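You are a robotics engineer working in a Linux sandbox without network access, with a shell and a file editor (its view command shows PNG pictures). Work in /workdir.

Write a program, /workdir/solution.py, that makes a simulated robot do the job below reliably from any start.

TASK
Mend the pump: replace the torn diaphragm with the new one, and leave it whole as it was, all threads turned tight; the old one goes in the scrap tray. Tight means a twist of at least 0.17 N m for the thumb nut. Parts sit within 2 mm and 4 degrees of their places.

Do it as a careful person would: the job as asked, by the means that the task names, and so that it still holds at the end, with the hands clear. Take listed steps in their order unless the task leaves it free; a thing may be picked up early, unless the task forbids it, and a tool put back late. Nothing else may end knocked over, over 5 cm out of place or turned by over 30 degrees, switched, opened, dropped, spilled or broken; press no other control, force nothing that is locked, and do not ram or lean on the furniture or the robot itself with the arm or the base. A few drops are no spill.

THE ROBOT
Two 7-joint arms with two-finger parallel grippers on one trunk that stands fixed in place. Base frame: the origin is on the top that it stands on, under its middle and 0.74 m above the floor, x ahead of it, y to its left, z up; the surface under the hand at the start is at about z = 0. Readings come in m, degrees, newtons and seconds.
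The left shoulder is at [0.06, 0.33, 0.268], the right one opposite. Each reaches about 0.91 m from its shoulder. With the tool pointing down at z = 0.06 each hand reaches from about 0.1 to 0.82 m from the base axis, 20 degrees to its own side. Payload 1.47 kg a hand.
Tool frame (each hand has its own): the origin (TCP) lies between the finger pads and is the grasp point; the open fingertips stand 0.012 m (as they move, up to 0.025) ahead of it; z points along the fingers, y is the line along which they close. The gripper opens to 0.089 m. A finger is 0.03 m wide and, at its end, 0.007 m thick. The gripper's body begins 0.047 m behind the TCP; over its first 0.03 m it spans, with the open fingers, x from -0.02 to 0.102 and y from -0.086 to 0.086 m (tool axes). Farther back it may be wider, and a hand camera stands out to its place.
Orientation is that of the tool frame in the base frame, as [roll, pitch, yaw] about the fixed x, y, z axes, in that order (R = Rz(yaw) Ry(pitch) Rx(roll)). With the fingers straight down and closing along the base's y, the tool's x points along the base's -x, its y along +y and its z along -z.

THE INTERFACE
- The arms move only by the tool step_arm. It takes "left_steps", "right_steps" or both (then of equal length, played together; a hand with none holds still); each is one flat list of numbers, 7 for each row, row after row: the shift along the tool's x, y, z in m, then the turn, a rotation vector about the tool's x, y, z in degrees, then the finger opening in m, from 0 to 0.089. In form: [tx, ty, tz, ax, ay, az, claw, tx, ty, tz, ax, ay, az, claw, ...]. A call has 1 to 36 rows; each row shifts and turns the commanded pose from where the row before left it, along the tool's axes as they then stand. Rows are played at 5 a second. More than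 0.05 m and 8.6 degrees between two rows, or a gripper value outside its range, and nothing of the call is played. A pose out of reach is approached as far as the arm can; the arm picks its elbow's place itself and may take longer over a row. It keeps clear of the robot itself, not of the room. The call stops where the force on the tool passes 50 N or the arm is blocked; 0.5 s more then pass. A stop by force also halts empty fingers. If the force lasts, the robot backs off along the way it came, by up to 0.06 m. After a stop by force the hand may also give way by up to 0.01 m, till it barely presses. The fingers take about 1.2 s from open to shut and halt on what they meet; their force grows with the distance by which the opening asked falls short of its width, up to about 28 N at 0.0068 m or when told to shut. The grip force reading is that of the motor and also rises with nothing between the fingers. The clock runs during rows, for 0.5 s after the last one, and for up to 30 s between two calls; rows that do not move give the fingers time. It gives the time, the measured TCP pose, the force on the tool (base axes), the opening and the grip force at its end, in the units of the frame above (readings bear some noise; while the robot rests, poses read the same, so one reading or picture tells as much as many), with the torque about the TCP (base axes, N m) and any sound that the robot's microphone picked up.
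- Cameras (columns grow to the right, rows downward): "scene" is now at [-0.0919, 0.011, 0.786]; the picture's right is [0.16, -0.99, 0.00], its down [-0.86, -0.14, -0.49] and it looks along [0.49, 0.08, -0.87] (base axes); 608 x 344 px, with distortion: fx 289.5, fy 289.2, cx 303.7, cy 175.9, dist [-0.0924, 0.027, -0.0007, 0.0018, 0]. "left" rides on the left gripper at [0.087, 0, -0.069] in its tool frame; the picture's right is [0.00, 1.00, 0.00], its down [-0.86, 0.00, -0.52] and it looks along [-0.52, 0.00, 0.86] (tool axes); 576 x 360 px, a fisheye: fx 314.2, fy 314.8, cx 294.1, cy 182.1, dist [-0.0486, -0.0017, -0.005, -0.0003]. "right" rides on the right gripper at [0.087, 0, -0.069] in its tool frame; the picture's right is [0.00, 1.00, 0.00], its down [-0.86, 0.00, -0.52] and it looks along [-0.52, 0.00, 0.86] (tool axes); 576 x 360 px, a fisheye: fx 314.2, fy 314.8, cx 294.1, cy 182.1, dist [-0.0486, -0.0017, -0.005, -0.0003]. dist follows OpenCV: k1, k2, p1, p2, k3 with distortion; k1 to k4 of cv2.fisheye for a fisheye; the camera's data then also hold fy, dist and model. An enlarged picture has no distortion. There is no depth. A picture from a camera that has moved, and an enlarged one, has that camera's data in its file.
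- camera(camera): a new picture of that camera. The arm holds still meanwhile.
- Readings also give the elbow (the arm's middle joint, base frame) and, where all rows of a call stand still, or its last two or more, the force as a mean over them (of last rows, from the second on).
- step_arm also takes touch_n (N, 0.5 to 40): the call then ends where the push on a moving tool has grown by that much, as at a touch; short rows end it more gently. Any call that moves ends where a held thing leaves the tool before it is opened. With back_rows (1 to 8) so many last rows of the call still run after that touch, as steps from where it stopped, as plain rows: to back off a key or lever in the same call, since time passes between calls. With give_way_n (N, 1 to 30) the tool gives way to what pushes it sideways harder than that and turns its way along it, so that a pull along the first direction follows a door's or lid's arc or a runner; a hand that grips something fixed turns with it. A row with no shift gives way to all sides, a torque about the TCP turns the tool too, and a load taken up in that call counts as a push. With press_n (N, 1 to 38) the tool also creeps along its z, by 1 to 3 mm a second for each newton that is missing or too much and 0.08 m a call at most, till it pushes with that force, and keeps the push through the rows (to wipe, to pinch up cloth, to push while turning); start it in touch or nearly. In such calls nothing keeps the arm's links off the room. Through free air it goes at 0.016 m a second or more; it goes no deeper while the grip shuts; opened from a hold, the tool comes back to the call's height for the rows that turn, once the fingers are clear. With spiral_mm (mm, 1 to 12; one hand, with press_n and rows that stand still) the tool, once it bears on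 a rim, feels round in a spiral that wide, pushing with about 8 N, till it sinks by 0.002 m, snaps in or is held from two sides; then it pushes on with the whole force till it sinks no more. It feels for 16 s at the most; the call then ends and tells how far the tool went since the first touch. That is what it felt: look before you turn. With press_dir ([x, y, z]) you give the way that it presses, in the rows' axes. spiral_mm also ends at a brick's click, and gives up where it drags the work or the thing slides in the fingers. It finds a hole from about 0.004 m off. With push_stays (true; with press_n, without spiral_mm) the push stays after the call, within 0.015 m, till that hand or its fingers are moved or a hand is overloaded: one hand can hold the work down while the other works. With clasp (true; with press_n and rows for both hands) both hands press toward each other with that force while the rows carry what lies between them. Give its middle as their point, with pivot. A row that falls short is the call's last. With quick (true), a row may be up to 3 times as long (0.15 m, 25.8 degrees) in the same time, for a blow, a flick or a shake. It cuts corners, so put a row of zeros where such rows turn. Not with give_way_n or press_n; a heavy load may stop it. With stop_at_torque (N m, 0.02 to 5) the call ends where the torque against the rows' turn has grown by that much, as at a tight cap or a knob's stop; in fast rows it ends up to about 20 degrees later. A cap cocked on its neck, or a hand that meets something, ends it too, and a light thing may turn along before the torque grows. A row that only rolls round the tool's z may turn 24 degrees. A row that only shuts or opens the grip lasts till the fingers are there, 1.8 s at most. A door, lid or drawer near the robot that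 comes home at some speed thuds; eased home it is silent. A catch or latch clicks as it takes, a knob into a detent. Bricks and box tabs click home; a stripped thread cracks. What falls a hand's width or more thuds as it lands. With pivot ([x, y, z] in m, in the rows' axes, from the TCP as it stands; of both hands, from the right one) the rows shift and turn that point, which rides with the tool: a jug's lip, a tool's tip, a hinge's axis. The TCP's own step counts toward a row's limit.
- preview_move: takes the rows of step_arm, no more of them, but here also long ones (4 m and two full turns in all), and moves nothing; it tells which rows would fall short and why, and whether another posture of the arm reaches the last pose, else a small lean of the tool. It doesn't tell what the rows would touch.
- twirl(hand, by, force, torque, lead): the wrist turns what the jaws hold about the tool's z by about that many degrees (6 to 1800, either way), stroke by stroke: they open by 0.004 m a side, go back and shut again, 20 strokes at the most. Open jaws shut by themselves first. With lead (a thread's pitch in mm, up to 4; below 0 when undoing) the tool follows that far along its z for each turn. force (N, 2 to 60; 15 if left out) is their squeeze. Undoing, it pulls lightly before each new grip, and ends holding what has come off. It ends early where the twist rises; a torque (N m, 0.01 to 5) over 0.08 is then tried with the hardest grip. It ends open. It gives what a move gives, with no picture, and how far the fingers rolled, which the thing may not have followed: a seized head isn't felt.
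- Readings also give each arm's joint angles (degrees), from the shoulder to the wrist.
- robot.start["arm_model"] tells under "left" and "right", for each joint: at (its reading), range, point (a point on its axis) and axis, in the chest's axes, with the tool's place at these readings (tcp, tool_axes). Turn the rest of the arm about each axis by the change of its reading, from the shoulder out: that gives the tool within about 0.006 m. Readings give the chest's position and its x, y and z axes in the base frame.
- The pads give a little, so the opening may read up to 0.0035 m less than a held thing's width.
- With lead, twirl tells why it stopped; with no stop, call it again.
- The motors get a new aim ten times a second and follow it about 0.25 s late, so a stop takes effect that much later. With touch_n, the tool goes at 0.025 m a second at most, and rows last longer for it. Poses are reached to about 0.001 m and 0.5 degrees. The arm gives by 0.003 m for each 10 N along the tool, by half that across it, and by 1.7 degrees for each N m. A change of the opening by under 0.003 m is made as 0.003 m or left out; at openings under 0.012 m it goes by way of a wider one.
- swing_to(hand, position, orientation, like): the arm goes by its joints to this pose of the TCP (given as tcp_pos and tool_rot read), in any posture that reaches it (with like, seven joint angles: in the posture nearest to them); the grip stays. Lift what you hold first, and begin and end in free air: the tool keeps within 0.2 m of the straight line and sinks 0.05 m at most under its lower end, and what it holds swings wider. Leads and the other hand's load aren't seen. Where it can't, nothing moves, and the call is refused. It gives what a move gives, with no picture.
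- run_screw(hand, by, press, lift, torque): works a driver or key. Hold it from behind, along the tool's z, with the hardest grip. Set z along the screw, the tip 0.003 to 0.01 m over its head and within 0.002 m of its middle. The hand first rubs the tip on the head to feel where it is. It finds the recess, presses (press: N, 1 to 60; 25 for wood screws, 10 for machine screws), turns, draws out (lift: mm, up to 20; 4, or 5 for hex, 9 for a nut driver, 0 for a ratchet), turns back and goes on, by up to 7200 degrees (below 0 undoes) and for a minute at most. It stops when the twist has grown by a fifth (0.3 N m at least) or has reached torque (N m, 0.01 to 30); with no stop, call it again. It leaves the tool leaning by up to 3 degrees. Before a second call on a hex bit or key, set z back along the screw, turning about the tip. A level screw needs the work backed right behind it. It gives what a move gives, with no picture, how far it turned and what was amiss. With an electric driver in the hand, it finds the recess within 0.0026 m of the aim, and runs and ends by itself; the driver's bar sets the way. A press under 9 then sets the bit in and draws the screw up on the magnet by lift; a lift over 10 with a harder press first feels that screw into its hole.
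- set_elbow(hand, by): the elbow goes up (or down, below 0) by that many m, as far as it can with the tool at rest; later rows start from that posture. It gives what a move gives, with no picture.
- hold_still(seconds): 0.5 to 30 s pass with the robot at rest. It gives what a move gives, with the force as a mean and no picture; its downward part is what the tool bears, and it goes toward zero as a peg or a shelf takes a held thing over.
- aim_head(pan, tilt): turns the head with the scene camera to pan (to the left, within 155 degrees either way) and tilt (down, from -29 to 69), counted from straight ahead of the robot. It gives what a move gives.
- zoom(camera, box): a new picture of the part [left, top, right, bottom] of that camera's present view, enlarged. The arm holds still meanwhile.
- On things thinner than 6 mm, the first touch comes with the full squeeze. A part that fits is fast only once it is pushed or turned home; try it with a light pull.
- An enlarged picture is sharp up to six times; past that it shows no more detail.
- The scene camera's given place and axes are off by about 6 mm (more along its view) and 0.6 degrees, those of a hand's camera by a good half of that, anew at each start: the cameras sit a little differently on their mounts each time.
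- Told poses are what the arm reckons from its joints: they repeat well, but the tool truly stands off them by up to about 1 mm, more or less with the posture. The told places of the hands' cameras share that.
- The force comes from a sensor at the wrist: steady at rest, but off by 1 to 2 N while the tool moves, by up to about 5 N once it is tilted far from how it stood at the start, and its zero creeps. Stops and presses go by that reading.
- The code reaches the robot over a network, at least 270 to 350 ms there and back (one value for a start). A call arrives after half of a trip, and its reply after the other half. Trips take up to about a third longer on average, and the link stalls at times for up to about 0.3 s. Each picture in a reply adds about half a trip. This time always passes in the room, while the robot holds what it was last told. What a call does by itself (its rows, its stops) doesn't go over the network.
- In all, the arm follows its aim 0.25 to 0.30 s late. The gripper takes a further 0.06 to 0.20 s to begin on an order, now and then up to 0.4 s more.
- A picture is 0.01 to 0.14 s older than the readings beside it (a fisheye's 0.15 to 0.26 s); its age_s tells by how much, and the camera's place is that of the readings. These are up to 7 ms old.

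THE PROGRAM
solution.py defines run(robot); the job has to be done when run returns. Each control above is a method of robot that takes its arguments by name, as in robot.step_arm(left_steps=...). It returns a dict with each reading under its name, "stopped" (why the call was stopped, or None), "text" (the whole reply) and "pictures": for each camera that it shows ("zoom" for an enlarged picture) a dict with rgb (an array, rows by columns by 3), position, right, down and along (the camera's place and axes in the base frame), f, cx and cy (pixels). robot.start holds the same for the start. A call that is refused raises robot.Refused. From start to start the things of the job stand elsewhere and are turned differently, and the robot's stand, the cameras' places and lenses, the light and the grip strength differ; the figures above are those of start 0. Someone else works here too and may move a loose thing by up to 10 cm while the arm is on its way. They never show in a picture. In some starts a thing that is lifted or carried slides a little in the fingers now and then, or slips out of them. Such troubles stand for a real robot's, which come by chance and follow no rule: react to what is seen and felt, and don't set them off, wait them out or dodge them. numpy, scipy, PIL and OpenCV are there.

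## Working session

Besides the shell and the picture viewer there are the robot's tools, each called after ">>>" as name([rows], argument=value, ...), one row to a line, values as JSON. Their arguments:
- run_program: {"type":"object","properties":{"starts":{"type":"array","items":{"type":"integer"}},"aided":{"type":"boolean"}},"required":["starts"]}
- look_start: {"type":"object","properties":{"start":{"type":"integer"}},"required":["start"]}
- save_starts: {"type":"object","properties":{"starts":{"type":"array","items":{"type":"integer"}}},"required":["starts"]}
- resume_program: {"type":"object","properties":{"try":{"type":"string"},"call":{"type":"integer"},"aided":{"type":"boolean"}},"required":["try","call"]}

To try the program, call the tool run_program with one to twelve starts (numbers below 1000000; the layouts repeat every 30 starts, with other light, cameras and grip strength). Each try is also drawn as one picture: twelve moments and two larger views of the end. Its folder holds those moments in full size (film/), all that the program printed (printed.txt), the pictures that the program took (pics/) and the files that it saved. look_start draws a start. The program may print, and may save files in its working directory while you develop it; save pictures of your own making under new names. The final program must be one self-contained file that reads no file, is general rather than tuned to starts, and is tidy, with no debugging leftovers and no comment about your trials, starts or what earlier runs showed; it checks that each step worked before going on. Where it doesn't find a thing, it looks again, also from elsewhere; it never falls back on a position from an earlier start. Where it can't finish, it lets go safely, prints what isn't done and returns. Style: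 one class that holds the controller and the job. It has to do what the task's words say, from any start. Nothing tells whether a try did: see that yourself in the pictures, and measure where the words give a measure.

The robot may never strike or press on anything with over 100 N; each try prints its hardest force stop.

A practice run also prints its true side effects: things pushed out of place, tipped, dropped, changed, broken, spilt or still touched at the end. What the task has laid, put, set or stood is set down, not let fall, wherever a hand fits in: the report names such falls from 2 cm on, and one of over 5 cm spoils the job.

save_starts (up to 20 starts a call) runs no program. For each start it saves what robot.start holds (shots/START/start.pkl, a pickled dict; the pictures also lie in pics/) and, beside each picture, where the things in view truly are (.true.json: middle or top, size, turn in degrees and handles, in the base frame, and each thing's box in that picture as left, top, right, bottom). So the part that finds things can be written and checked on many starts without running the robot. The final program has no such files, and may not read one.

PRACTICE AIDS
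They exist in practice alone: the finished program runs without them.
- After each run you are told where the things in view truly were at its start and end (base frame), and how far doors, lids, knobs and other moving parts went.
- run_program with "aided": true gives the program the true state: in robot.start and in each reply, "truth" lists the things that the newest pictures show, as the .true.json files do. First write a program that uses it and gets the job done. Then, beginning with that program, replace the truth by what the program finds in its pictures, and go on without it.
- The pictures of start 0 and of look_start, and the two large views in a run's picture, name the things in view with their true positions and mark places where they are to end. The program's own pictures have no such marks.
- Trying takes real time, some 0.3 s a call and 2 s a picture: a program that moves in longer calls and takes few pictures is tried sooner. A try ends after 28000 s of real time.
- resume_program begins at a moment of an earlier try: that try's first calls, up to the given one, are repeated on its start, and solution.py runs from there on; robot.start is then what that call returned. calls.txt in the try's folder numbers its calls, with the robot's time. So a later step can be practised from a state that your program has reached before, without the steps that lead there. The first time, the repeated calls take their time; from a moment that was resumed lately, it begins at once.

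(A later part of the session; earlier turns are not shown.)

```bash
cd /workdir && sed -n 420,800p main.py
```

```text
    def rest(self):
        """Parks the hand, with the arm in its usual posture. Returns whether it is out of the way."""
        goal = pointing_down(REST * (1, SIDE[self.hand], 1), -110 * SIDE[self.hand])
        if (not self.travel(goal) or self.cramped()) and self.held is None and self.tool()[2, 3] > 0.2:
            orientation = Rotation.from_matrix(goal[:3, :3]).as_euler("xyz", degrees=True)
            with suppress(self.robot.Refused):
                self.call("swing_to", hand=self.hand, position=goal[:3, 3].tolist(),
                          orientation=orientation.tolist(), like=self.usual_joints[self.hand])
        return norm(self.tool()[:3, 3] - goal[:3, 3]) < 0.05

    def use(self, hand):
        if hand != self.hand and not self.rest():
            raise RuntimeError(f"the {self.hand} arm cannot get out of the way")
        self.hand = hand
        self.pump.pose = self.pump_for.get(hand, self.pump.pose)

    def ease(self, hand, places):
        """How far places in plan lie inside the part of the bench on which a hand works well."""
        places = np.asarray(places)[..., :2] * (1, SIDE[hand])
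        distance = norm(places - SHOULDER, axis=-1)
        return np.min([distance - 0.21, 0.72 - distance, places @ (1, 0.6) - 0.08], axis=0)

    def workable_near(self, place):
        workable = BENCH[self.ease(self.hand, BENCH) > 0]
        return workable[norm(workable - place[:2], axis=1).argmin()]

    def use_hand_for(self, *places):
        """Keeps the present hand if it reaches the places well, else takes the better one."""
        ease = {hand: self.ease(hand, places).min() for hand in SIDE}
        if self.held is None and ease[self.hand] < 0.03:
            self.use(max(ease, key=ease.get))
        if self.held is None and self.cramped():
            self.rest()

    # ------------------------------------------------------------------ pictures

    @staticmethod
    def told_pose(picture):
        pose = np.eye(4)
        pose[:3] = np.stack([picture[key] for key in ("right", "down", "along", "position")], axis=1)
        return pose

    def look(self, middle, radius, camera=None):
        """An enlarged picture of a ball of that radius, with the maps that finding needs."""
        camera = camera or self.hand
        if camera == "scene":
            lens = self.robot.camera(camera=camera)["pictures"][camera]
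            pose = self.scene_shift @ self.told_pose(lens)
        else:
            self.call("hold_still", seconds=0.5)
            lens = self.robot.start["pictures"][camera]
            pose = self.tool() @ self.mount[camera]
        ray = apply(inv(pose), np.array([middle]))[0]
        size = np.array(lens["rgb"].shape[1::-1])
        centre = lens["f"] * np.arctan2(ray[:2], ray[2]) + (lens["cx"], lens["cy"])
        half = np.clip(lens["f"] * np.arctan(radius / norm(ray)), 30, size[1] / 2)
        centre = np.clip(centre, half, size - half)
        box = [int(value) for value in (*(centre - half), *(centre + half))]
        picture = self.robot.zoom(camera=camera, box=box)["pictures"]["zoom"]
        view = Record(camera=camera, pose=pose, tool=self.tool(), gap=float(self.read("finger_gap")),
                      rgb=picture["rgb"].astype(np.float32), f=picture["f"],
                      centre=np.array([picture["cx"], picture["cy"]]))
        self.prepare(view)
        return view

    def prepare(self, view):
        """Marks what the gripper hides and sorts the colours, relative to the bench's own."""
        view.hidden = np.zeros(view.rgb.shape[:2], np.float32)
        if view.camera != "scene":
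            for solid in self.fingers(view.gap):
                self.cover(view, view.hidden, apply(view.tool, corners_of(solid)))
        red, green, blue = np.log(cv2.GaussianBlur(view.rgb, (0, 0), 1) + 4).transpose(2, 0, 1)
        tones = np.dstack([red - green, blue - green, green])
        if view.camera not in self.bench_colour:
            usual = np.median(tones[::4, ::4], axis=(0, 1))
            self.bench_colour[view.camera] = np.median(tones[norm((tones - usual)[..., :2], axis=2) < 0.2], axis=0)
        warm, cool, light = (tones - self.bench_colour[view.camera]).transpose(2, 0, 1)
        grey = ramp(cool, 0.04, 0.16) * ramp(warm, -0.6, -0.45)
        glare = ramp(view.rgb.max(2), 232, 248)
        colours = dict(bench=ramp(abs(warm), 0.2, 0.12) * ramp(abs(cool), 0.26, 0.16) * ramp(light, -1.1, -0.8),
                       red=ramp(warm, 0.28, 0.45) * ramp(cool, -0.5, -0.3),
                       brass=np.maximum(ramp(cool, -0.25, -0.5), 0.6 * glare),
                       blue=ramp(warm, -0.4, -0.6),
                       slate=ramp(cool, 0.25, 0.42) * ramp(light, -0.1, -0.4),
                       dark=grey * ramp(light, -0.3, -0.6),
                       pale=grey * ramp(light, -0.8, -0.5))
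        view.colours = {name: (share * (1 - view.hidden)).astype(np.float32) for name, share in colours.items()}

    @staticmethod
    def project(view, points):
        return view.f * points[..., :2] / np.maximum(points[..., 2:], 0.01) + view.centre

    def cover(self, view, mask, points):
        pixels = self.project(view, apply(inv(view.pose), points))
        cv2.fillConvexPoly(mask, cv2.convexHull(pixels.round().astype(np.int32)), 1)

    @staticmethod
    def sample(image, pixels, outside=0):
        flat = pixels.reshape(-1, *pixels.shape[-2:]).astype(np.float32)
        values = cv2.remap(image, flat, None, cv2.INTER_LINEAR, borderValue=outside)
        return values.reshape(pixels.shape[:-1] + image.shape[2:])

    def contrast(self, view, pixels, normals, blur):
        """The step in colour across the given directions at these pixels, in grey levels."""
        smooth = cv2.GaussianBlur(view.rgb, (0, 0), blur)
        slopes = [self.sample(cv2.Sobel(smooth, -1, 1 - axis, axis), pixels) * normals[..., axis, None]
                  for axis in (0, 1)]
        return norm(slopes[0] + slopes[1], axis=-1) * blur / 4

    def visible_edges(self, view, thing, seen):
        """The edge points in sight of a thing at a pose in the camera's frame, and their normals."""
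        clear = ~shadowed(thing.solids, thing.edges, inv(seen)[:3, 3])
        points = apply(seen, thing.edges)
        pixels = self.project(view, points)
        in_tool = apply(inv(view.tool) @ view.pose, points)
        between_fingers = (abs(in_tool[:, 1]) < view.gap / 2) & (view.camera != "scene")
        covered = self.sample(view.hidden, pixels, outside=2)
        clear &= (covered < 0.5) | ((covered < 1.01) & between_fingers)
        tangents = self.project(view, apply(seen, thing.edges + 0.1 * MM * thing.tangents)) - pixels
        normals = tangents[:, ::-1] * (1, -1) / (norm(tangents, axis=1)[:, None] + 1e-9)
        return thing.edges[clear], normals[clear]

    def snap(self, views, thing, poses, tolerance):
        """Of many poses close together, the number of that whose edges lie best on the pictures'."""
        scores = np.zeros(len(poses))
        for view in views:
            seen = inv(view.pose) @ poses
            usual = seen[len(seen) // 2]
            edges, normals = self.visible_edges(view, thing, usual)
            if len(edges) >= 10:
                blur = np.clip(tolerance * view.f / usual[2, 3], 1, 8)
                step = self.contrast(view, self.project(view, apply(seen, edges)), normals, blur)
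                scores += (step / (step + 20)).mean(1)
        return scores.argmax() if scores.any() else len(poses) // 2

    def match(self, view, thing, seen, reach):
        """Looks across each edge of the thing for the picture's edge, up to reach away."""
        edges, normals = self.visible_edges(view, thing, seen)
        if len(edges) < 10:
            return None
        points = apply(seen, edges)
        scale = view.f / points[:, 2]
        offsets = np.linspace(-1, 1, 41) * np.maximum(reach * scale, 3)[:, None]
        pixels = self.project(view, points)[:, None] + offsets[..., None] * normals[:, None]
        step = self.contrast(view, pixels, normals[:, None], 1.2)
        best = (step * np.exp(-np.linspace(-0.6, 0.6, 41) ** 2)).argmax(1)
        rows = np.arange(len(edges))
        weight = step[rows, best] / (step[rows, best] + 12) * (best % 40 > 0)
        return Record(edges=edges, normals=normals, pixels=pixels[rows, best], weight=weight, scale=scale)

    def fit(self, views, thing, seen_at, spread, first=None):
        """Adjusts numbers until the thing's edges lie on those of the pictures.

        seen_at(numbers, view) is the thing's pose in that camera's frame, spread how far each
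        number may well be from zero. Returns the numbers and how well each edge point agrees.
        """
        spread = np.array(spread, float)
        numbers = np.zeros(len(spread))

        def errors(trial):
            return np.concatenate([
                ((self.project(view, apply(seen_at(trial * spread, view), m.edges)) - m.pixels) * m.normals).sum(1)
                / m.scale for view, m in zip(views, matches)]) / MM

        for reach in (2.5, 1.8, 1.2, 0.8):
            poses = first or [seen_at(numbers * spread, view) for view in views]
            matches = [self.match(view, thing, seen, reach * MM) for view, seen in zip(views, poses)]
            if None in matches:
                return numbers * spread, np.zeros(1)
            strength = np.concatenate([m.weight for m in matches])
            blur = np.concatenate([np.maximum(0.25, 0.6 / m.scale / MM) for m in matches])
            for width in (8, 4, 2, 1) if first else (reach / 2, reach / 3):
                error = errors(numbers)
                slopes = np.array([errors(numbers + 0.01 * unit) - error for unit in np.eye(len(spread))]) / 0.01
                weighted = slopes * strength / (1 + (error / width) ** 2)
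                numbers -= np.linalg.solve(weighted @ slopes.T + np.eye(len(spread)), weighted @ error + numbers)
            first = None
        return numbers * spread, strength * np.exp(-0.5 * (errors(numbers) / blur) ** 2)

    def settle(self, views, thing, pose, spread):
        """Fits a pose to pictures; spread holds three shifts and three turns in the base's axes."""
        middle = frame(apply(pose, thing.middle)[0])

        def moved(numbers):
            return middle @ frame(numbers[:3], numbers[3:]) @ inv(middle) @ pose

        numbers, agreements = self.fit(views, thing, lambda x, view: inv(view.pose) @ moved(x), spread)
        return moved(numbers), agreements

    def snap_near(self, views, thing, pose, reach, depth=0.0):
        """Shifts and turns a pose to where the edges lie best, within reach in plan and depth in height."""
        step = max(reach / (6 if depth else 12), MM / 2, depth / 6)
        middle = frame(apply(pose, thing.middle)[0])
        turns = np.array([upright((0, 0, 0), yaw) for yaw in (span(5, 2.5) if thing.period else [0])])
        shifts = np.array(list(product(span(reach, step), span(reach, step), span(depth, 1.5 * step))))
        nearby = np.repeat(turns[None], len(shifts), axis=0)
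        nearby[..., :3, 3] = shifts[:, None]
        poses = middle @ nearby.reshape(-1, 4, 4) @ inv(middle) @ pose
        return poses[self.snap(views, thing, poses, 0.7 * step)]

    def home_in(self, view, thing, pose, reach, depth=0.0):
        """Finds a thing by its edges within reach of a pose in plan; depth frees its height."""
        pose, agreements = self.settle([view], thing, self.snap_near([view], thing, pose, reach),
                                       (5 * MM, 5 * MM, depth, 0, 0, 5 if thing.period else 0))
        return pose, agreements.mean()

    @staticmethod
    def skin(thing, rest):
        """Points on top of a thing lying in a way, grouped by colour, and a ring just outside it."""
        plan = np.array(list(product(span(thing.radius * 1.5, thing.radius / 12), repeat=2)))
        height, index = top_of(thing, rest, plan)
        colours = np.array([solid.colour for solid in thing.solids] + [None])[index]
        groups = {colour: np.c_[plan, height][colours == colour] for colour in set(colours) - {None}}
        inside = (index >= 0).astype(np.uint8).reshape(int(np.sqrt(len(plan))), -1)
        distance = cv2.distanceTransform(1 - inside, cv2.DIST_L2, 3).ravel()
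        ring = np.c_[plan, np.full(len(plan), np.median(height[index >= 0]))][(distance > 1.5) & (distance < 3.5)]
        total = sum(np.sqrt(len(points)) for points in groups.values())
        patches = [(colour, points, np.sqrt(len(points)) / total) for colour, points in groups.items()]
        return [(colour, apply(inv(rest), some(points, 55)), weight)
                for colour, points, weight in patches + [(thing.colour, ring, -0.5)]]

    def likeness(self, views, skin, poses):
        """How well the pictures' colours suit a thing at each of these poses, up to 1."""
        return sum(weight * self.sample(view.colours[colour],
                                        self.project(view, apply(inv(view.pose) @ poses, points))).mean(-1)
                   for view in views for colour, points, weight in skin) / len(views)

    def guesses(self, views, thing, near, radius, rest, relief=None):
        """The poses within radius of a place at which the colours suit a thing lying in that way.

        It rests on the relief, or else at the height of the place.
        """
        skin = self.skin(thing, rest)
        step = max(min(thing.radius / 8, 8 * MM), radius / 70)
        plan = np.array(list(product(span(radius, step), repeat=2))) + near[:2]
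        symmetry = thing.period if abs(rest[2, 2]) > 0.99 else 360
        layers = []
        for yaw in np.arange(0, symmetry or 1, 7.5 if thing.period else 20):
            turned = upright((0, 0, 0), yaw) @ rest
            floor = np.full(len(plan), near[2])
            if relief is not None:
                points = apply(turned, some(thing.edges, 89))
                floor = (self.on_bench(relief, plan[:, None] + points[:, :2]) - points[:, 2]).max(1)
            layers.append(np.repeat(turned[None], len(plan), axis=0))
            layers[-1][:, :3, 3] += np.c_[plan, floor]
        scores = np.array([self.likeness(views, skin, layer) for layer in layers])
        found = []
        while len(found) < 3 and scores.max() > 0.25:
            layer, place = np.unravel_index(scores.argmax(), scores.shape)
            found.append(Record(pose=layers[layer][place], likeness=scores.max(), skin=skin, reach=1.5 * step))
            scores[:, norm(plan - plan[place], axis=1) < thing.radius * 0.7] = 0
        return found

    def note(self, thing, pose):
        """Takes a pose as the thing's; of two that look the same, the one nearer to the last."""
        if thing.period == 180 and thing.pose is not None and pose[:3, 0] @ thing.pose[:3, 0] < 0:
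            pose = pose @ frame(turn=(0, 0, 180))
        thing.pose, thing.lost = pose, False

    def find(self, view, thing, near, radius):
        """Updates an upright thing's pose from one picture. Returns whether it was seen."""
        found = []
        for guess in self.guesses([view], thing, near, radius, np.eye(4)):
            pose, agreement = self.home_in(view, thing, guess.pose, guess.reach)
            likeness = self.likeness([view], guess.skin, pose)
            if likeness > 0.35 and agreement > 0.25:
                found.append((likeness + agreement, pose))
        if found:
            self.note(thing, max(found, key=lambda entry: entry[0])[1])
        return bool(found)

    @staticmethod
    def rests(thing):
        """Ways in which a thing may lie, each with its middle over the origin."""
        tilts = (20, 44, 65, 90, 115, 142, 160) if thing.handles else ()
        turns = [(0, 0, 0), (0, 180, 0)] + [(0, tilt, 0) for tilt in tilts]
        turns += [(tilt, 0, 0) for tilt in tilts if thing.period]
        for turn in turns if thing.handles else turns[:1]:
            pose = frame(turn=turn)
            yield frame((*-apply(pose, thing.middle)[0, :2], -apply(pose, thing.edges)[:, 2].min())) @ pose

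    def weigh(self, views, thing, pose):
        """Fits a pose freely to several pictures. Returns it and how convincing it is; 1 is enough."""
        for _ in range(2):
            pose, agreements = self.settle(views, thing, pose, (4 * MM,) * 3 + (8,) * 3)
        middle = apply(pose, thing.middle)[0]
        twin = any(norm(apply(other.pose, other.middle) - middle) < 6 * MM for other in self.others(thing))
        likeness = self.likeness(views, self.skin(thing, frame(-middle * (1, 1, 0)) @ pose), pose)
        if twin or self.on_bench(self.clutter, middle[:2]) or likeness < 0.35 or agreements.mean() < 0.33:
            return pose, 0
        sunk = ramp(-apply(pose, thing.edges)[:, 2].min(), 2 * MM, 8 * MM)
        return pose, likeness + 4 * (agreements - 0.2).sum() / len(thing.edges) / len(views) - sunk

    def come_to_rest(self, views, thing, floor):
        """Corrects a thing's pose by what it lies on, since pictures tell heights poorly."""
        middle = frame(apply(thing.pose, thing.middle)[0])
        turn = turn_between(thing.pose[:3, 2], (0, 0, np.sign(thing.pose[2, 2])))
        if norm(turn) < 6:
            thing.pose = middle @ frame(turn=turn) @ inv(middle) @ thing.pose
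        points = apply(thing.pose, thing.edges)
        gap = (points[:, 2] - self.on_bench(cv2.erode(floor, np.ones((3, 3))), points[:, :2])).min()
        if thing.handles and self.on_seat(thing):
            gap = 0 if thing.threaded else self.risen(thing)
        if abs(gap) < 5 * MM:
            thing.pose = self.settle(views, thing, raised(thing.pose, -gap), (3 * MM, 3 * MM, 0, 0, 0, 3))[0]

    def recognise(self, views, thing, near):
        """Finds a thing lying in any way in pictures from several sides. Returns whether it is there."""
        floor = cv2.morphologyEx(self.relief(thing, clutter=False), cv2.MORPH_OPEN, np.ones((4, 4)))
        radius = 0.03 + thing.radius / 2
        guesses = [self.guesses(views, thing, near, radius, rest, floor)[:2] for rest in self.rests(thing)]
        tilted = sorted(sum(guesses[2:], []), key=lambda guess: -guess.likeness)
        poses = [self.snap_near(views, thing, guess.pose, max(guess.reach, 3 * MM), 7 * MM)
                 for guess in sum(guesses[:2], tilted[:10])]
        if thing.handles and norm(self.seat_of(thing)[:2, 3] - near[:2]) < radius:
            poses += [raised(self.seat_of(thing), rise) for rise in (0, 3 * MM, 6 * MM, 10 * MM)]
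        pose, score = max((self.weigh(views, thing, pose) for pose in poses), key=lambda entry: entry[1],
                          default=(None, 0))
        if score < 1:
            return False
        self.note(thing, pose)
        self.come_to_rest(views, thing, floor)
        return True

    def in_sight(self, thing, points, eye):
        """Which points no other thing hides from an eye."""
        return ~np.any([shadowed(other.solids, apply(inv(other.pose), points), apply(inv(other.pose), eye[None])[0])
                        for other in self.others(thing)], axis=0)

    def spots(self, view, thing, near, radius):
        """Places within radius where a picture shows the thing's colour, those of no known thing first."""
        known = np.zeros_like(view.hidden)
        for other in self.others(thing):
            for solid in other.solids:
                if (solid.colour == "brass") == (thing.colour == "brass"):
                    self.cover(view, known, apply(other.pose, corners_of(solid)))
        share = view.colours[thing.colour] * (1 - 0.6 * cv2.dilate(known, np.ones((7, 7))))
        ground = np.dstack([BENCH, self.relief(thing, clutter=False) + thing.middle[0, 2]])
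        wanted = (norm(BENCH - near[:2], axis=2) < radius) & (self.clutter == 0)
        wanted[wanted] = self.in_sight(thing, ground[wanted], view.pose[:3, 3])
        plan = self.sample(share, self.project(view, apply(inv(view.pose), ground))) * wanted
        size = thing.radius / CELL
        scores = cv2.GaussianBlur(plan, (0, 0), size / 2) - 0.6 * cv2.GaussianBlur(plan, (0, 0), 1.5 * size)
        while scores.max() > 0.1:
            place = ground[np.unravel_index(scores.argmax(), scores.shape)]
            scores[norm(BENCH - place[:2], axis=2) < 0.02 + thing.radius] = 0
            yield place

    # ------------------------------------------------------------------ room on the bench

    @staticmethod
    def cells(plan):
        cells = np.clip(np.rint((plan - BENCH[0, 0]) / CELL).astype(int), 0, np.array(BENCH.shape[1::-1]) - 1)
        return cells[..., 1], cells[..., 0]

    def on_bench(self, grid, plan):
        return grid[self.cells(plan)]

    def relief(self, without, clutter=True):
        """The height of everything on the bench but one thing."""
        heights = self.clutter * clutter
        for thing in self.others(without):
            near = norm(BENCH - apply(thing.pose, thing.middle)[0, :2], axis=2) < thing.radius + 3 * CELL
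            heights[near] = np.maximum(heights[near], top_of(thing, thing.pose, BENCH[near], CELL / 3)[0])
        return heights

    def map_clutter(self, view):
        """Takes whatever is neither bare bench nor a known thing as an obstacle.

        Small ones count as low; big ones rise steeply from their near edge, as a propped-up leaflet does.
        """
        bare = view.colours["bench"].copy()
        for thing in (self.whole_pump, self.tray, self.new):
            around = thing.corners[:, None] + 6 * MM * np.array(list(product((-1, 1), (-1, 1), (0,))))
            self.cover(view, bare, apply(thing.pose, around.reshape(-1, 3)))
        ground = np.dstack([BENCH, np.zeros(BENCH.shape[:2])])
        taken = self.sample(bare, self.project(view, apply(inv(view.pose), ground))) < 0.5
        taken = cv2.morphologyEx(taken.astype(np.uint8), cv2.MORPH_OPEN, np.ones((3, 3), np.uint8))
        pieces = cv2.connectedComponents(cv2.morphologyEx(taken, cv2.MORPH_CLOSE, np.ones((5, 5), np.uint8)))[1]
        big = (pieces > 0) & (np.bincount(pieces.ravel())[pieces] * CELL ** 2 > 0.1 ** 2)
        behind_foot = np.zeros(big.shape)
```

```bash
cd /workdir && sed -n 800,1150p main.py
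```

```text
        behind_foot = np.zeros(big.shape)
        for column in range(1, big.shape[1]):
            behind_foot[:, column] = (behind_foot[:, column - 1] + CELL) * big[:, column]
        self.clutter = np.where(big, np.minimum(0.03 + 1.8 * behind_foot, 0.3), 0.05 * taken)

    @staticmethod
    def distance_to(obstacles):
        return cv2.distanceTransform((~obstacles).astype(np.uint8), cv2.DIST_L2, 5) * CELL

    def clearance(self, relief):
        """For each layer over the bench, the distance in plan to what reaches up into it; inside, below 0."""
        layers = [relief > level - MM for level in np.arange(0, TRAVEL_Z, LEVEL)]
        return np.array([self.distance_to(layer) - self.distance_to(~layer) for layer in layers])

    def room(self, clearance, points):
        """The least gap beside each set of points."""
        layers = np.clip(points[..., 2] // LEVEL, 0, len(clearance) - 1).astype(int)
        return clearance[(layers, *self.cells(points[..., :2]))].min(-1)

    def awkwardness(self, headings):
        """A cost for headings that wind the wrist far or swing the camera away from the robot."""
        wind = abs(wrap(headings - heading_of(self.tool()) + self.wind()))
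        return 0.1 * ramp(wind, 30, 120) + 2 * ramp(wind, 120, 165) + 0.4 * ramp(abs(wrap(headings)), 90, 0)

    def tool_on(self, handle, pitch, depth, slide=0.0):
        """The pose of the tool that grips a handle, in the thing's frame."""
        return handle.pose @ frame((slide, 0, 0), (0, pitch, 0)) @ frame((0, 0, depth - self.fingertip(handle.width)))

    def grips(self, thing, pose):
        """The ways in which the hand has room, or nearly, to grip a thing lying at a pose; the best first.

        A plain one is from straight above an upright thing, as it is needed at the pump.
        """
        clearance, grips = self.clearance(self.relief(thing)), []
        turns = [upright((0, 0, 0), yaw) for yaw in np.arange(0, 360, thing.period or 15)]
        for handle, tight in product(thing.handles, (False, True)):
            opening = handle.width + 8 * MM if tight else handle.opening
            probes = self.hand_probes(opening)
            for turn, pitch, depth, slide, roll in product(turns, handle.pitches, {handle.depth, MM},
                                                           handle.slides, {0, thing.period}):
                tool = pose @ turn @ self.tool_on(handle, pitch, depth, slide) @ upright((0, 0, 0), roll)
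                lean = norm(lean_of(tool))
                if lean > 45 or abs(tool[2, 1]) > 0.5:
                    continue
                gap = self.room(clearance, apply(tool, probes))
                plain = handle is thing.handles[0] and not (pitch or slide) and depth == handle.depth and lean < 0.5
                cost = (self.awkwardness(heading_of(tool)) + ramp(gap, 0.02, 0) + 4 * ramp(gap, 2 * CELL, -2 * CELL)
                        + lean / 60 + abs(pitch) / 80 + 0.3 * (depth < handle.depth) + 0.4 * (tight + bool(slide))
                        + 1.5 * (not plain))
                if gap > -2.5 * CELL:
                    grips.append(Record(tool=tool, handle=handle, opening=opening, plain=plain, cost=cost))
        return sorted(grips, key=lambda grip: grip.cost)

    def stance(self):
        """The tool pose that sets the held thing on the origin, as upright as the hand allows."""
        down = pointing_down((0, 0, 0), 0)
        turn = turn_between((down @ self.in_hand)[:3, 2], (0, 0, 1))
        for share in np.linspace(min(1, 60 / (norm(turn) + 1e-9)), 0, 13):
            tool = frame(turn=share * turn) @ down
            lowest = apply(tool @ self.in_hand, self.held.edges)[:, 2].min()
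            hand = apply(tool, self.hand_probes(self.held_gap, self.held_gap + 0.016))[:, 2].min()
            if hand > lowest - 3 * MM:
                break
        return frame((*-apply(tool @ self.in_hand, self.held.middle)[0, :2], -min(lowest, hand))) @ tool

    def free_place(self, thing):
        """A pose on bare bench near the pump for the held thing, with room to take it up again."""
        relief, pump = self.relief(thing), self.pump.pose[:2, 3]
        free = self.distance_to(relief > 0)
        places = np.array(list(product(span(0.3, 0.012), repeat=2))) + pump
        around, ease = self.on_bench(free, places) - thing.radius, self.ease(self.hand, places)
        possible = (around > 0.005) & (ease > 0)
        if not possible.any():
            raise RuntimeError(f"there is no room for the {thing.name}")
        places, around, ease = places[possible], around[possible], ease[possible]
        stances = [upright((0, 0, 0), heading) @ self.stance() for heading in np.arange(0, 360, 30)]
        clearance, probes = self.clearance(relief), self.hand_probes(thing.opening)
        gaps = np.array([self.room(clearance, np.c_[places, 0 * ease][:, None]
                                   + np.maximum(apply(stance, probes), (-1, -1, LEVEL))) for stance in stances])
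        way = np.linspace(pump, places, 12, axis=1)
        passed_over = (self.on_bench(free, way) < thing.radius).sum(1) / 12 * norm(places - pump, axis=1)
        cost = (self.awkwardness(np.arange(0, 360, 30))[:, None] + 3 * ramp(gaps, 0.025, 0) + ramp(around, 0.04, 0)
                + ramp(ease, 0.06, 0) + 2 * norm(places - pump, axis=1) + 8 * passed_over)
        for _ in range(4 * TRIES):
            heading, place = np.unravel_index(cost.argmin(), cost.shape)
            tool = frame((*places[place], 0)) @ stances[heading]
            if self.reaches(tool):
                return tool @ self.in_hand
            cost[heading] += 5 * (norm(places - places[place], axis=1) < 0.06)
        raise RuntimeError(f"no free place for the {thing.name} is within reach")

    # ------------------------------------------------------------------ getting to know the bench

    def scan_bench(self):
        """Finds the pump, the tray and the new diaphragm with the scene camera."""
        wanted = [self.whole_pump, self.tray, self.new]
        for pan, tilt in ((0, 60), (30, 58), (-30, 58), (0, 45)):
            self.call("aim_head", pan=pan, tilt=tilt)
            middle = np.array([0.25, 0.3 * np.sin(np.radians(pan)), 0])
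            view = self.look(middle, 0.33, "scene")
            for thing in wanted:
                if thing.pose is None:
                    self.find(view, thing, middle, 0.3)
            if all(thing.pose is not None for thing in wanted):
                return view
        missing = [thing.name for thing in wanted if thing.pose is None]
        raise RuntimeError("could not find the " + " and the ".join(missing))

    def survey(self):
        """Views the pump from all round, to get its pose and the hand camera's true mounting."""
        pump, hand = self.whole_pump, self.hand
        for start in (135, 115):
            views, poses = [], []
            for turn, height in ((0, 0.2), (85, 0.15), (170, 0.2), (255, 0.15)):
                heading = yaw_of(self.tool()) + start - turn - self.wind()
                go = self.move if turn else self.travel
                go(pointing_down(pump.pose[:3, 3] + (0, 0, height), heading))
                view = self.look(pump.pose[:3, 3] + (0, 0, 0.05), 0.1 if views else 0.16)
                pose, agreement = self.home_in(view, pump, pump.pose, 0.03, depth=4 * MM)
                if agreement > 0.4:
                    views.append(view)
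                    poses.append(pose)
            if len(views) < 3:
                continue
            guess = upright((*np.mean([pose[:2, 3] for pose in poses], axis=0), 0), yaw_of(poses[0]))
            numbers, agreements = self.fit(
                views, pump, lambda x, v: inv(v.pose @ frame(x[:3], x[3:6])) @ guess @ upright((*x[6:8], 0), x[8]),
                [4 * MM] * 3 + [0.3] * 3 + [0.02, 0.02, 5], [inv(v.pose) @ pose for v, pose in zip(views, poses)])
            if agreements.mean() > 0.25:
                self.mount[hand] = self.mount[hand] @ frame(numbers[:3], numbers[3:6])
                pump.pose = self.pump_for[hand] = guess @ upright((*numbers[6:8], 0), numbers[8])
                return
        raise RuntimeError("could not measure the pump")

    def get_bearings(self):
        for hand in SIDE:
            self.hand = hand
            self.rest()
        view = self.scan_bench()
        rough = self.whole_pump.pose
        places = [thing.pose[:3, 3] for thing in (self.whole_pump, self.tray, self.new)]
        for hand in sorted(SIDE, key=lambda hand: self.ease(hand, places).min()):
            self.use(hand)
            self.survey()
        self.use(self.hand)
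        self.scene_shift = frame(self.pump.pose[:3, 3] - rough[:3, 3])
        view.pose = self.scene_shift @ view.pose
        for thing in (self.tray, self.new):
            thing.pose = self.scene_shift @ thing.pose
        for thing in (self.old, self.plate, self.head, *self.nuts):
            thing.pose = self.seat_of(thing)
        self.map_clutter(view)

    def examine(self, thing, place):
        """Views a place from all round, where the hand has room. Returns whether the thing is there."""
        self.use_hand_for(place)
        clearance, over, views = self.clearance(self.relief(thing)), self.workable_near(place), []
        for height, wind in product((max(TRAVEL_Z, place[2] + 0.1), 0.32), (135, 45, -45, -135)):
            goal = pointing_down((*over, height), heading_of(self.tool()) + wind - self.wind())
            camera = goal @ self.mount[self.hand]
            x, y, depth = apply(inv(camera), place[None])[0]
            if (len(views) < (4 if height < 0.3 else 2) and abs(x) < 0.8 * depth and abs(y) < 0.45 * depth
                    and self.in_sight(thing, place[None], camera[:3, 3])
                    and self.room(clearance, apply(goal, self.hand_probes(WIDE_OPEN))) > 0.01
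                    and self.travel(goal, WIDE_OPEN)):
                views.append(self.look(place, thing.radius + 0.045))
        return len(views) > 1 and self.recognise(views, thing, place)

    def likely_places(self, thing):
        """Where a thing that is not where it was may be, as seen from one viewpoint after another."""
        near = thing.pose[:3, 3] * (1, 1, 0)
        if thing.handles and norm((self.seat_of(thing)[:3, 3] - near)[:2]) < 0.02:
            yield self.seat_of(thing)[:3, 3] + (0, 0, thing.height)
        for radius, turn in ((0.1, 0), (0.33, None), (0.25, 120), (0.25, -120), (0.45, None), (0.35, 0)):
            if turn is None:
                self.rest()
            else:
                over = self.workable_near(np.clip(near[:2], (0.18, -0.25), (0.36, 0.25)))
                self.travel(pointing_down((*over, VIEW_Z), heading_of(self.tool()) + turn), WIDE_OPEN)
            view = self.look(near, radius, "scene" if turn is None else None)
            yield from islice(self.spots(view, thing, near, radius), 1 if radius < 0.2 else 3)

    def search(self, thing):
        tried = []
        for place in self.likely_places(thing):
            if sum(norm(place - before) < 0.025 for before in tried) < 1 + (len(tried) > 6):
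                tried.append(place)
                if self.examine(thing, place):
                    return
        raise RuntimeError(f"could not find the {thing.name}")

    # ------------------------------------------------------------------ taking and putting

    def standing(self, position, heading):
        """The held thing's upright pose at a position when the tool has that heading."""
        return upright(position, heading - yaw_of(inv(self.in_hand)))

    def grasp(self, handle):
        """Shuts the jaws. Returns whether they hold something of the handle's width."""
        self.jaws(0.0)
        return abs(self.read("finger_gap") - handle.width) < 3 * MM

    def let_go(self, thing):
        opening = thing.opening
        if self.held:
            thing.pose, opening = self.tool() @ self.in_hand, max(opening, self.held_gap + 0.014)
        self.held = None
        self.jaws(opening)

    def still_held(self):
        """Checks the grip; a thing that has left it is to be looked for near the hand."""
        if self.held and self.read("finger_gap") < self.held_gap - 5 * MM:
            print(f"The {self.held.name} has left the fingers.")
            thing = self.held
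            self.let_go(thing)
            thing.lost = True
        return self.held is not None

    def hold(self, thing, pose, clearness=1.0):
        """Notes how a gripped thing lies in the hand, and how well a picture agreed with that."""
        self.held, self.held_gap = thing, float(self.read("finger_gap"))
        self.in_hand, self.clearness = inv(self.tool()) @ pose, clearness

    def look_at(self, thing, pose, margin=0.012):
        return self.look(apply(pose, thing.middle)[0], thing.radius + margin)

    def check_hold(self):
        """Looks whether the held thing has slid between the pads, and if so measures it anew."""
        thing = self.held
        view = self.look_at(thing, self.tool() @ self.in_hand)
        if not self.still_held():
            return False
        expected = view.tool @ self.in_hand
        pose, agreements = self.settle([view], thing, expected, (MM, MM, 0, 0, 0, 0))
        if norm(pose[:3, 3] - expected[:3, 3]) < 0.4 * MM and agreements.mean() > 0.75 * self.clearness:
            return True
        pads = frame((0, 0, 0.015))

        def slid(x, y, z, pitch):
            return view.tool @ pads @ frame((x, y, z), (0, pitch, 0)) @ inv(pads) @ self.in_hand

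        slides = list(product(span(8 * MM, MM), [0], span(10 * MM, MM), span(20, 4)))
        rough = slides[self.snap([view], thing, np.array([slid(*slide) for slide in slides]), 0.6 * MM)]
        numbers, agreements = self.fit([view], thing, lambda x, v: inv(v.pose) @ slid(*(rough + x)),
                                       (3 * MM, 0.5 * MM, 3 * MM, 6))
        self.hold(thing, slid(*(rough + numbers)), agreements.mean())
        print(f"The {thing.name} has slid in the fingers.")
        return True

    def seat_heading(self):
        """The heading at which the fingers pass between the studs, with the wrist least wound."""
        headings = yaw_of(self.pump.pose) + np.array([-90, 90])
        return headings[self.awkwardness(headings).argmin()]

    def reach_down(self, grip):
        """Lowers the open hand round a thing. Returns whether nothing was in the way."""
        start = self.tool()
        self.move(raised(grip, start[2, 3] - grip[2, 3]))
        if self.move(grip, 4 * MM, touch_n=5):
            self.lift(start[2, 3] - self.tool()[2, 3])
            return False
        return True

    def draw_off(self, thing, pose):
        """Lifts a gripped thing clear of the studs; one that sticks is taken back down."""
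        start = self.tool()
        self.hold(thing, pose)
        stopped = self.lift(TRAVEL_Z - start[2, 3], 0.008, touch_n=10)
        if self.still_held() and stopped:
            self.move(start, 4 * MM, touch_n=4)
        return not stopped

    def take_from_pump(self, thing):
        pose = upright((*self.seat_of(thing)[:2, 3], thing.pose[2, 3]), yaw_of(thing.pose))
        grip = pointing_down(pose[:3, 3] + (0, 0, thing.grip_z), self.seat_heading())
        return (self.travel(raised(grip, thing.height + 0.015), thing.opening) and self.reach_down(grip)
                and self.grasp(thing.handles[0]) and self.draw_off(thing, pose))

    def hover(self, thing, grip):
        """Brings the open hand low over a thing on the bench. Returns whether it got there."""
        hand = apply(grip.tool, self.hand_probes(grip.opening))
        top = max(HOVER_TIPS, apply(thing.pose, thing.edges)[:, 2].max() + 0.012)
        blocked = (self.on_bench(self.relief(thing), hand[:, :2]) + 5 * MM - hand[:, 2]).max()
        return self.travel(raised(grip.tool, max(top - hand[:, 2].min(), blocked)), grip.opening)

    def take_from_bench(self, thing, grip):
        """Takes an upright thing, after a close look whether it is still there."""
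        place, heading = thing.pose[:3, 3], yaw_of(grip.tool)
        thing.lost = True
        if not (self.hover(thing, grip) and self.find(self.look_at(thing, thing.pose, 0.025), thing, place, 0.02)):
            return False
        turn = wrap(yaw_of(thing.pose) + 90 - heading, 180) if thing.period else 0
        if norm(thing.pose[:3, 3] - place) > 0.012 or abs(turn) > 15:
            return False
        tool = pointing_down(thing.pose[:3, 3] + (0, 0, thing.grip_z), heading + turn)
        if not (self.reach_down(tool) and self.grasp(grip.handle)):
            thing.lost = True
            return False
        self.hold(thing, *self.home_in(self.look_at(thing, thing.pose), thing, thing.pose, 3 * MM))
        return True

    def withdraw(self, opening):
        """Opens a level hand and takes it back from the other one."""
        self.jaws(opening)
        self.move(self.tool() @ frame((0, 0, -0.12)))
        self.rest()

    def hand_over(self, thing):
        """Passes a thing that is held from below to the other hand, which grips it from above."""
        giver, taker, top = self.hand, OTHER[self.hand], thing.handles[0]
        level = frame(MEETING, (-90 * SIDE[giver], 0, 0)) @ pointing_down((0, 0, 0), -90 * SIDE[giver])
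        if not (self.travel(level) and self.still_held()):
            return
        pose, given_at = self.tool() @ self.in_hand, apply(inv(self.in_hand), np.array([(0, 0, 0.025)]))[0]
        tools = [pose @ upright((0, -0.9 * given_at[1] * bool(thing.period), 0), yaw) @ self.tool_on(top, 0, MM)
                 for yaw in np.arange(0, 360, thing.period or 5)]
        tool = max(tools, key=lambda tool: tool[2, 0])
        self.held, self.hand = None, taker
        if (self.travel(tool @ frame((0, 0, -0.06)), top.opening)
                and not self.move(tool, 4 * MM, touch_n=5) and self.grasp(top)):
            self.hand = giver
            self.withdraw(self.held_gap + 0.016)
            self.hand = taker
        else:
            self.withdraw(top.opening)
            self.hand = giver
        self.hold(thing, pose)

    def set_right(self, thing, grip):
        """Picks up a thing that lies badly and puts it on free bench, as upright as it can."""
        if self.hover(thing, grip) and self.reach_down(grip.tool) and self.grasp(grip.handle):
            if self.draw_off(thing, thing.pose) and grip.handle.side == "below":
                self.hand_over(thing)
            for _ in range(TRIES):
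                if self.still_held():
                    self.put_on_bench(thing)
        thing.lost = True

    def choose_grip(self, thing, failed):
        """The best grip that either hand reaches, if possible one unlike those that have failed."""
        def alike(grip, tools):
            ways = [inv(tool) @ grip.tool for tool in tools]
            return sum(norm(way[:3, 3]) < 0.01 and norm(turn_of(way)) < 18 for way in ways)

        for leeway, hand in product((1.4, np.inf), (self.hand, OTHER[self.hand])):
            self.use(hand)
            grips, too_far = self.grips(thing, thing.pose), []
            for grip in grips:
                grip.cost += 3 * alike(grip, failed)
            grips.sort(key=lambda grip: grip.cost)
            for grip in grips:
```

```bash
cd /workdir && sed -n 1150,1470p main.py
```

```text
            for grip in grips:
                if len(too_far) < 8 * TRIES and grip.cost < grips[0].cost + leeway and not alike(grip, too_far):
                    if self.reaches(grip.tool):
                        return grip
                    too_far.append(grip.tool)
        raise RuntimeError(f"no hand can get at the {thing.name}")

    def take(self, thing, *other_stops):
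        """Gets a thing into the hand, from wherever it is now and however it lies."""
        failed = []
        for _ in range(3 * TRIES):
            if thing.lost:
                self.search(thing)
            self.use_hand_for(*(stop.pose[:3, 3] for stop in (thing, self.pump, *other_stops)))
            if self.on_seat(thing):
                taken = self.unscrew(thing) if thing.threaded else self.take_from_pump(thing)
                thing.lost = not taken
            else:
                grip = self.choose_grip(thing, failed)
                failed.append(grip.tool)
                taken = self.take_from_bench(thing, grip) if grip.plain else self.set_right(thing, grip)
            if self.still_held() and taken:
                return
            self.let_go(thing)
        raise RuntimeError(f"could not take the {thing.name}")

    def carry_over(self, pose, height):
        """Brings the held thing to a height over a pose. Returns whether it is there."""
        arrived = self.travel(raised(pose, height) @ inv(self.in_hand))
        return self.still_held() and arrived

    def line_up(self, pose, height):
        """Brings the held thing exactly over a pose, also if it has slid on the way."""
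        if not (self.carry_over(pose, height) and self.check_hold()):
            return False
        self.move(raised(pose, height) @ inv(self.in_hand))
        return self.still_held()

    def height_over(self, pose):
        return (self.tool() @ self.in_hand)[2, 3] - pose[2, 3]

    def lower_onto(self, pose, mouth=3 * MM):
        """Lowers the held thing till it touches, slowly from the height at which it first may.

        Returns how far over the pose it then is.
        """
        for height, pace in ((mouth + 3 * MM, 4 * MM), (-7 * MM, MM)):
            goal = raised(pose, height) @ inv(self.in_hand)
            if self.height_over(pose) > height + MM and self.move(goal, pace, touch_n=4):
                break
        return self.height_over(pose)

    def stuck_above(self, pose, height):
        """Whether the held thing has stopped higher than that, and not just slid down in the fingers."""
        return (self.still_held() and self.height_over(pose) > height
                and self.check_hold() and self.height_over(pose) > height)

    def set_down(self, pose):
        """Lowers the held thing onto a pose and lets go there. Returns whether it stands there."""
        thing = self.held
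        height = self.lower_onto(pose)
        if not self.still_held() or height < -6 * MM or height > 9 * MM:
            return False
        self.let_go(thing)
        thing.pose = pose
        return True

    def seen_at(self, thing, tolerance):
        """Backs off from a thing just put down and looks whether it stands where it was put."""
        self.lift(max(0.04, TRAVEL_Z - self.tool()[2, 3]))
        seen, agreement = self.home_in(self.look_at(thing, thing.pose, 0.02), thing, thing.pose, tolerance + 2 * MM)
        thing.lost = agreement < 0.2 or norm(seen[:3, 3] - thing.pose[:3, 3]) > tolerance
        return not thing.lost

    def put_on_bench(self, thing):
        pose = self.free_place(thing)
        if self.carry_over(pose, HOVER_TIPS) and self.set_down(pose):
            return True
        if self.held:
            self.clutter[norm(BENCH - pose[:2, 3], axis=2) < 0.02] = 0.05
        return False

    def tray_in_place(self):
        """Looks whether the tray is where it was known to be; if not, finds it."""
        before = self.tray.pose
        seen, agreement = self.home_in(self.look_at(self.tray, before, 0.02), self.tray, before, 0.01)
        if agreement > 0.25:
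            self.tray.pose = seen
        else:
            self.search(self.tray)
        return norm(self.tray.pose[:3, 3] - before[:3, 3]) < 0.01

    def put_in_tray(self, thing):
        middle = self.tray.pose[:3, 3] + (0, 0, 4 * MM)
        grips = [grip for grip in self.grips(thing, upright(middle)) if grip.plain]
        pose = self.standing(middle, yaw_of(grips[0].tool if grips else self.tool()))
        return (self.carry_over(pose, HOVER_TIPS) and self.tray_in_place() and self.carry_over(pose, HOVER_TIPS)
                and self.set_down(pose) and self.seen_at(thing, 0.01) and self.tray_in_place())

    def work_home(self, pose, mouth):
        """Lowers the held part into its place. Returns whether it is home.

        At the mouth the hand feels round for the way in. Deeper down it lifts the part and tries
        again a little to one side, since rubbing there would tip a valve over.
        """
        self.lower_onto(pose, mouth)
        if self.stuck_above(pose, 2 * MM) and self.height_over(pose) > mouth - MM:
            self.play([frame()] * 2, press_n=6, spiral_mm=4)
        stuck = self.height_over(pose)
        for x, y in ((0, 0), (1, 0), (-1, 0), (0, 1), (0, -1), (1, 1), (-1, -1), (1, -1), (-1, 1)):
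            if not (self.still_held() and 2 * MM < self.height_over(pose) < mouth - MM):
                break
            beside = frame((0.6 * x * MM, 0.6 * y * MM, 0)) @ pose
            self.lift(3 * MM)
            self.move(raised(beside, stuck + 3 * MM) @ inv(self.in_hand))
            self.lower_onto(beside, stuck + 2 * MM)
        return self.still_held() and self.height_over(pose) < 2 * MM

    def lay_aside(self):
        """Puts a part that did not go in on the bench, so that it is gripped afresh. Returns False."""
        if self.still_held():
            self.lift(max(TRAVEL_Z - self.tool()[2, 3], 0), 0.008)
        if self.still_held():
            self.put_on_bench(self.held)
        return False

    def put_in_pump(self, thing):
        pose = self.seat_of(thing)
        if not thing.period:
            pose = self.standing(pose[:3, 3], self.seat_heading())
        tips = STUD_TOP - pose[2, 3]
        if not (self.line_up(pose, tips + 0.014) and self.work_home(pose, tips if thing.period else 4 * MM)):
            return self.lay_aside()
        self.let_go(thing)
        thing.pose = pose
        return self.seen_at(thing, 2 * MM)

    def bring(self, thing, put, *other_stops):
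        for _ in range(TRIES):
            if self.held is None:
                self.take(thing, *other_stops)
            if put(thing):
                return
        raise RuntimeError(f"could not put the {thing.name} in its place")

    def check_valves(self):
        """Looks whether the valves still stand in the fitted plate, and puts back any that does not."""
        self.use_hand_for(self.plate.pose[:3, 3])
        self.travel(pointing_down((*self.plate.pose[:2, 3], TRAVEL_Z), self.seat_heading()), WIDE_OPEN)
        view = self.look_at(self.plate, self.plate.pose)
        for valve in self.valves:
            valve.pose = self.seat_of(valve)
            valve.lost = not self.find(view, valve, valve.pose[:3, 3], 3 * MM)
        for valve in self.valves:
            if valve.lost:
                self.search(valve)
            if not self.on_seat(valve):
                self.bring(valve, self.put_in_pump)

    def fit_head(self):
        """Puts the head on, aimed at the valves as they stand; a failed try may have upset them."""
        for _ in range(TRIES):
            self.check_valves()
            middle = np.mean([(inv(self.pump.pose) @ valve.pose)[:2, 3] for valve in self.valves], axis=0)
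            self.head.seat[:2, 3] = np.clip(middle, -0.6 * MM, 0.6 * MM)
            self.take(self.head)
            if self.put_in_pump(self.head):
                return
            if self.held or self.head.lost:
                self.bring(self.head, self.put_on_bench)
        raise RuntimeError("could not put the pump head in its place")

    # ------------------------------------------------------------------ the thumb nuts

    def straddle(self, nut, wind):
        """Puts the open jaws round a nut on its stud, with the wrist wound ready."""
        position = self.seat_of(nut)[:3, 3] + (0, 0, self.risen(nut) + nut.grip_z)
        if norm(self.tool()[:3, 3] - position) > 0.01:
            if not self.travel(pointing_down((*position[:2], TRAVEL_Z), yaw_of(self.tool())), nut.opening):
                return False
        self.opening[self.hand] = nut.opening
        self.roll(self.wind() - wind)
        return self.reach_down(pointing_down(position, yaw_of(self.tool())))

    def holds_fast(self):
        """Whether the gripped nut resists a short pull; a free one is left a little higher."""
        before, force = self.tool(), self.read("wrist_force")[2]
        self.lift(4 * MM, 1.5 * MM)
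        if self.read("wrist_force")[2] > force - 3.5:
            return False
        self.move(before)
        return True

    def stroke(self, nut, angle, **options):
        """Turns the gripped nut, going along with its thread."""
        risen = self.risen(nut)
        rise = np.clip(risen - THREAD_PITCH * angle / 360, -THREAD_PITCH, THREAD_LENGTH) - risen
        nut.pose = raised(nut.pose, rise)
        return self.roll(angle, -rise, **options)

    def swing_back(self, nut, wind):
        self.jaws(nut.opening - 0.006)
        self.roll(self.wind() - wind)

    def unscrew(self, nut):
        """Turns a nut off its stud. Returns whether it is in the hand."""
        nut.pose = raised(self.seat_of(nut), np.clip(self.risen(nut), 0, THREAD_LENGTH))
        if not self.straddle(nut, -STROKE / 2):
            return False
        for _ in range(STROKES):
            if not self.grasp(nut.handles[0]):
                return False
            self.stroke(nut, -STROKE)
            if self.risen(nut) > THREAD_LENGTH - THREAD_PITCH / 2 and not self.holds_fast():
                return self.draw_off(nut, upright(self.tool()[:3, 3] - (0, 0, nut.grip_z)))
            self.swing_back(nut, -STROKE / 2)
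        return False

    def start_thread(self, nut):
        """Sets the held nut on its stud and gives it a first turn. Returns whether it is on."""
        seat = self.seat_of(nut)
        tip = STUD_TOP - seat[2, 3]
        if not self.carry_over(self.standing(seat[:3, 3], yaw_of(self.tool())), tip + 0.024):
            return self.lay_aside()
        self.roll(self.wind() - STROKE / 2)
        pose = self.standing(seat[:3, 3], yaw_of(self.tool()))
        if not self.line_up(pose, tip + 0.022):
            return self.lay_aside()
        self.lower_onto(raised(pose, tip))
        if self.stuck_above(pose, tip - 2 * MM):
            self.play([frame()] * 2, press_n=5, spiral_mm=3)
        if self.still_held():
            self.play([self.in_hand @ frame(turn=(0, 0, -8)) @ inv(self.in_hand)] * 36, press_n=4)
        if not (self.still_held() and 0 < self.height_over(seat) < tip - 2 * MM):
            return self.lay_aside()
        self.let_go(nut)
        nut.pose = raised(seat, THREAD_LENGTH - THREAD_PITCH)
        return True

    def run_down(self, nut):
        """Turns a started nut down, slowly near the end. Returns whether it came tight there."""
        if not self.straddle(nut, STROKE / 2):
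            return False
        for _ in range(STROKES):
            if not self.grasp(nut.handles[0]):
                break
            pace = 23.5 if self.risen(nut) > THREAD_PITCH / 2 else 8.4
            if self.stroke(nut, STROKE, pace=pace, stop_at_torque=0.14) and self.tighten(nut):
                return self.risen(nut) < 1.5 * THREAD_PITCH
            self.swing_back(nut, STROKE / 2)
        return False

    def tighten(self, nut):
        """Turns a nut on in small steps, reading the twist after each. Returns whether it is tight."""
        self.swing_back(nut, 30)
        zero = self.read("wrist_torque")[2]
        twists, borne = [0, 0], 0
        gripped = self.grasp(nut.handles[0])
        while gripped and borne < TWIST_AIM and len(twists) < (32 if borne > 0.1 else 12):
            self.roll(3)
            twists.append(self.read("wrist_torque")[2] - zero)
            borne = max(borne, np.median(twists[-3:]))
        self.jaws(nut.opening)
        print(f"The {nut.name} bears a twist of {borne:.2f} N m.")
        return borne >= TWIST_LEAST

    def screw_on(self, nut):
        """Screws a nut on; one that does not come tight on the head is taken off and started anew."""
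        for _ in range(TRIES):
            self.bring(nut, self.start_thread)
            nut.lost = not self.run_down(nut)
            self.let_go(nut)
            if not nut.lost:
                nut.pose = self.seat_of(nut)
                return
        raise RuntimeError(f"the {nut.name} did not come tight")

    # ------------------------------------------------------------------ the job

    def give_up(self):
        """Puts down what is in the hand, if it can, and gets the hands clear."""
        try:
            if self.still_held():
                self.put_on_bench(self.held)
        except (RuntimeError, self.robot.Refused) as trouble:
            print("Could not put the part down:", trouble)
        if self.still_held() and not self.lift(-self.tool()[2, 3], 4 * MM, touch_n=4):
            print(f"The {self.held.name} is still in the hand.")
            return
        self.held = None
        self.jaws(min(float(self.read("finger_gap")) + 0.016, WIDE_OPEN))

    def plan(self):
        """The steps of the job, each as its name, a method and that method's arguments."""
        steps = [("find the parts", self.get_bearings, ())]
        steps += [(f"take off the {part.name}", self.bring, (part, self.put_on_bench))
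                  for part in (*self.nuts, self.head, self.plate)]
        steps += [("lay the torn diaphragm in the tray", self.bring, (self.old, self.put_in_tray, self.tray))]
        steps += [(f"fit the {part.name}", self.bring, (part, self.put_in_pump)) for part in (self.new, self.plate)]
        steps += [("fit the pump head", self.fit_head, ())]
        return steps + [(f"screw on the {nut.name}", self.screw_on, (nut,)) for nut in self.nuts]

    def run(self):
        steps = self.plan()
        for number, (_, action, arguments) in enumerate(steps):
            try:
                action(*arguments)
            except (RuntimeError, self.robot.Refused) as trouble:
                print(f"Stopped: {trouble}. Not done:", "; ".join(step[0] for step in steps[number:]))
                self.give_up()
                break
        else:
            print("The pump is mended.")
        self.rest()


def run(robot):
    PumpMender(robot).run()
```

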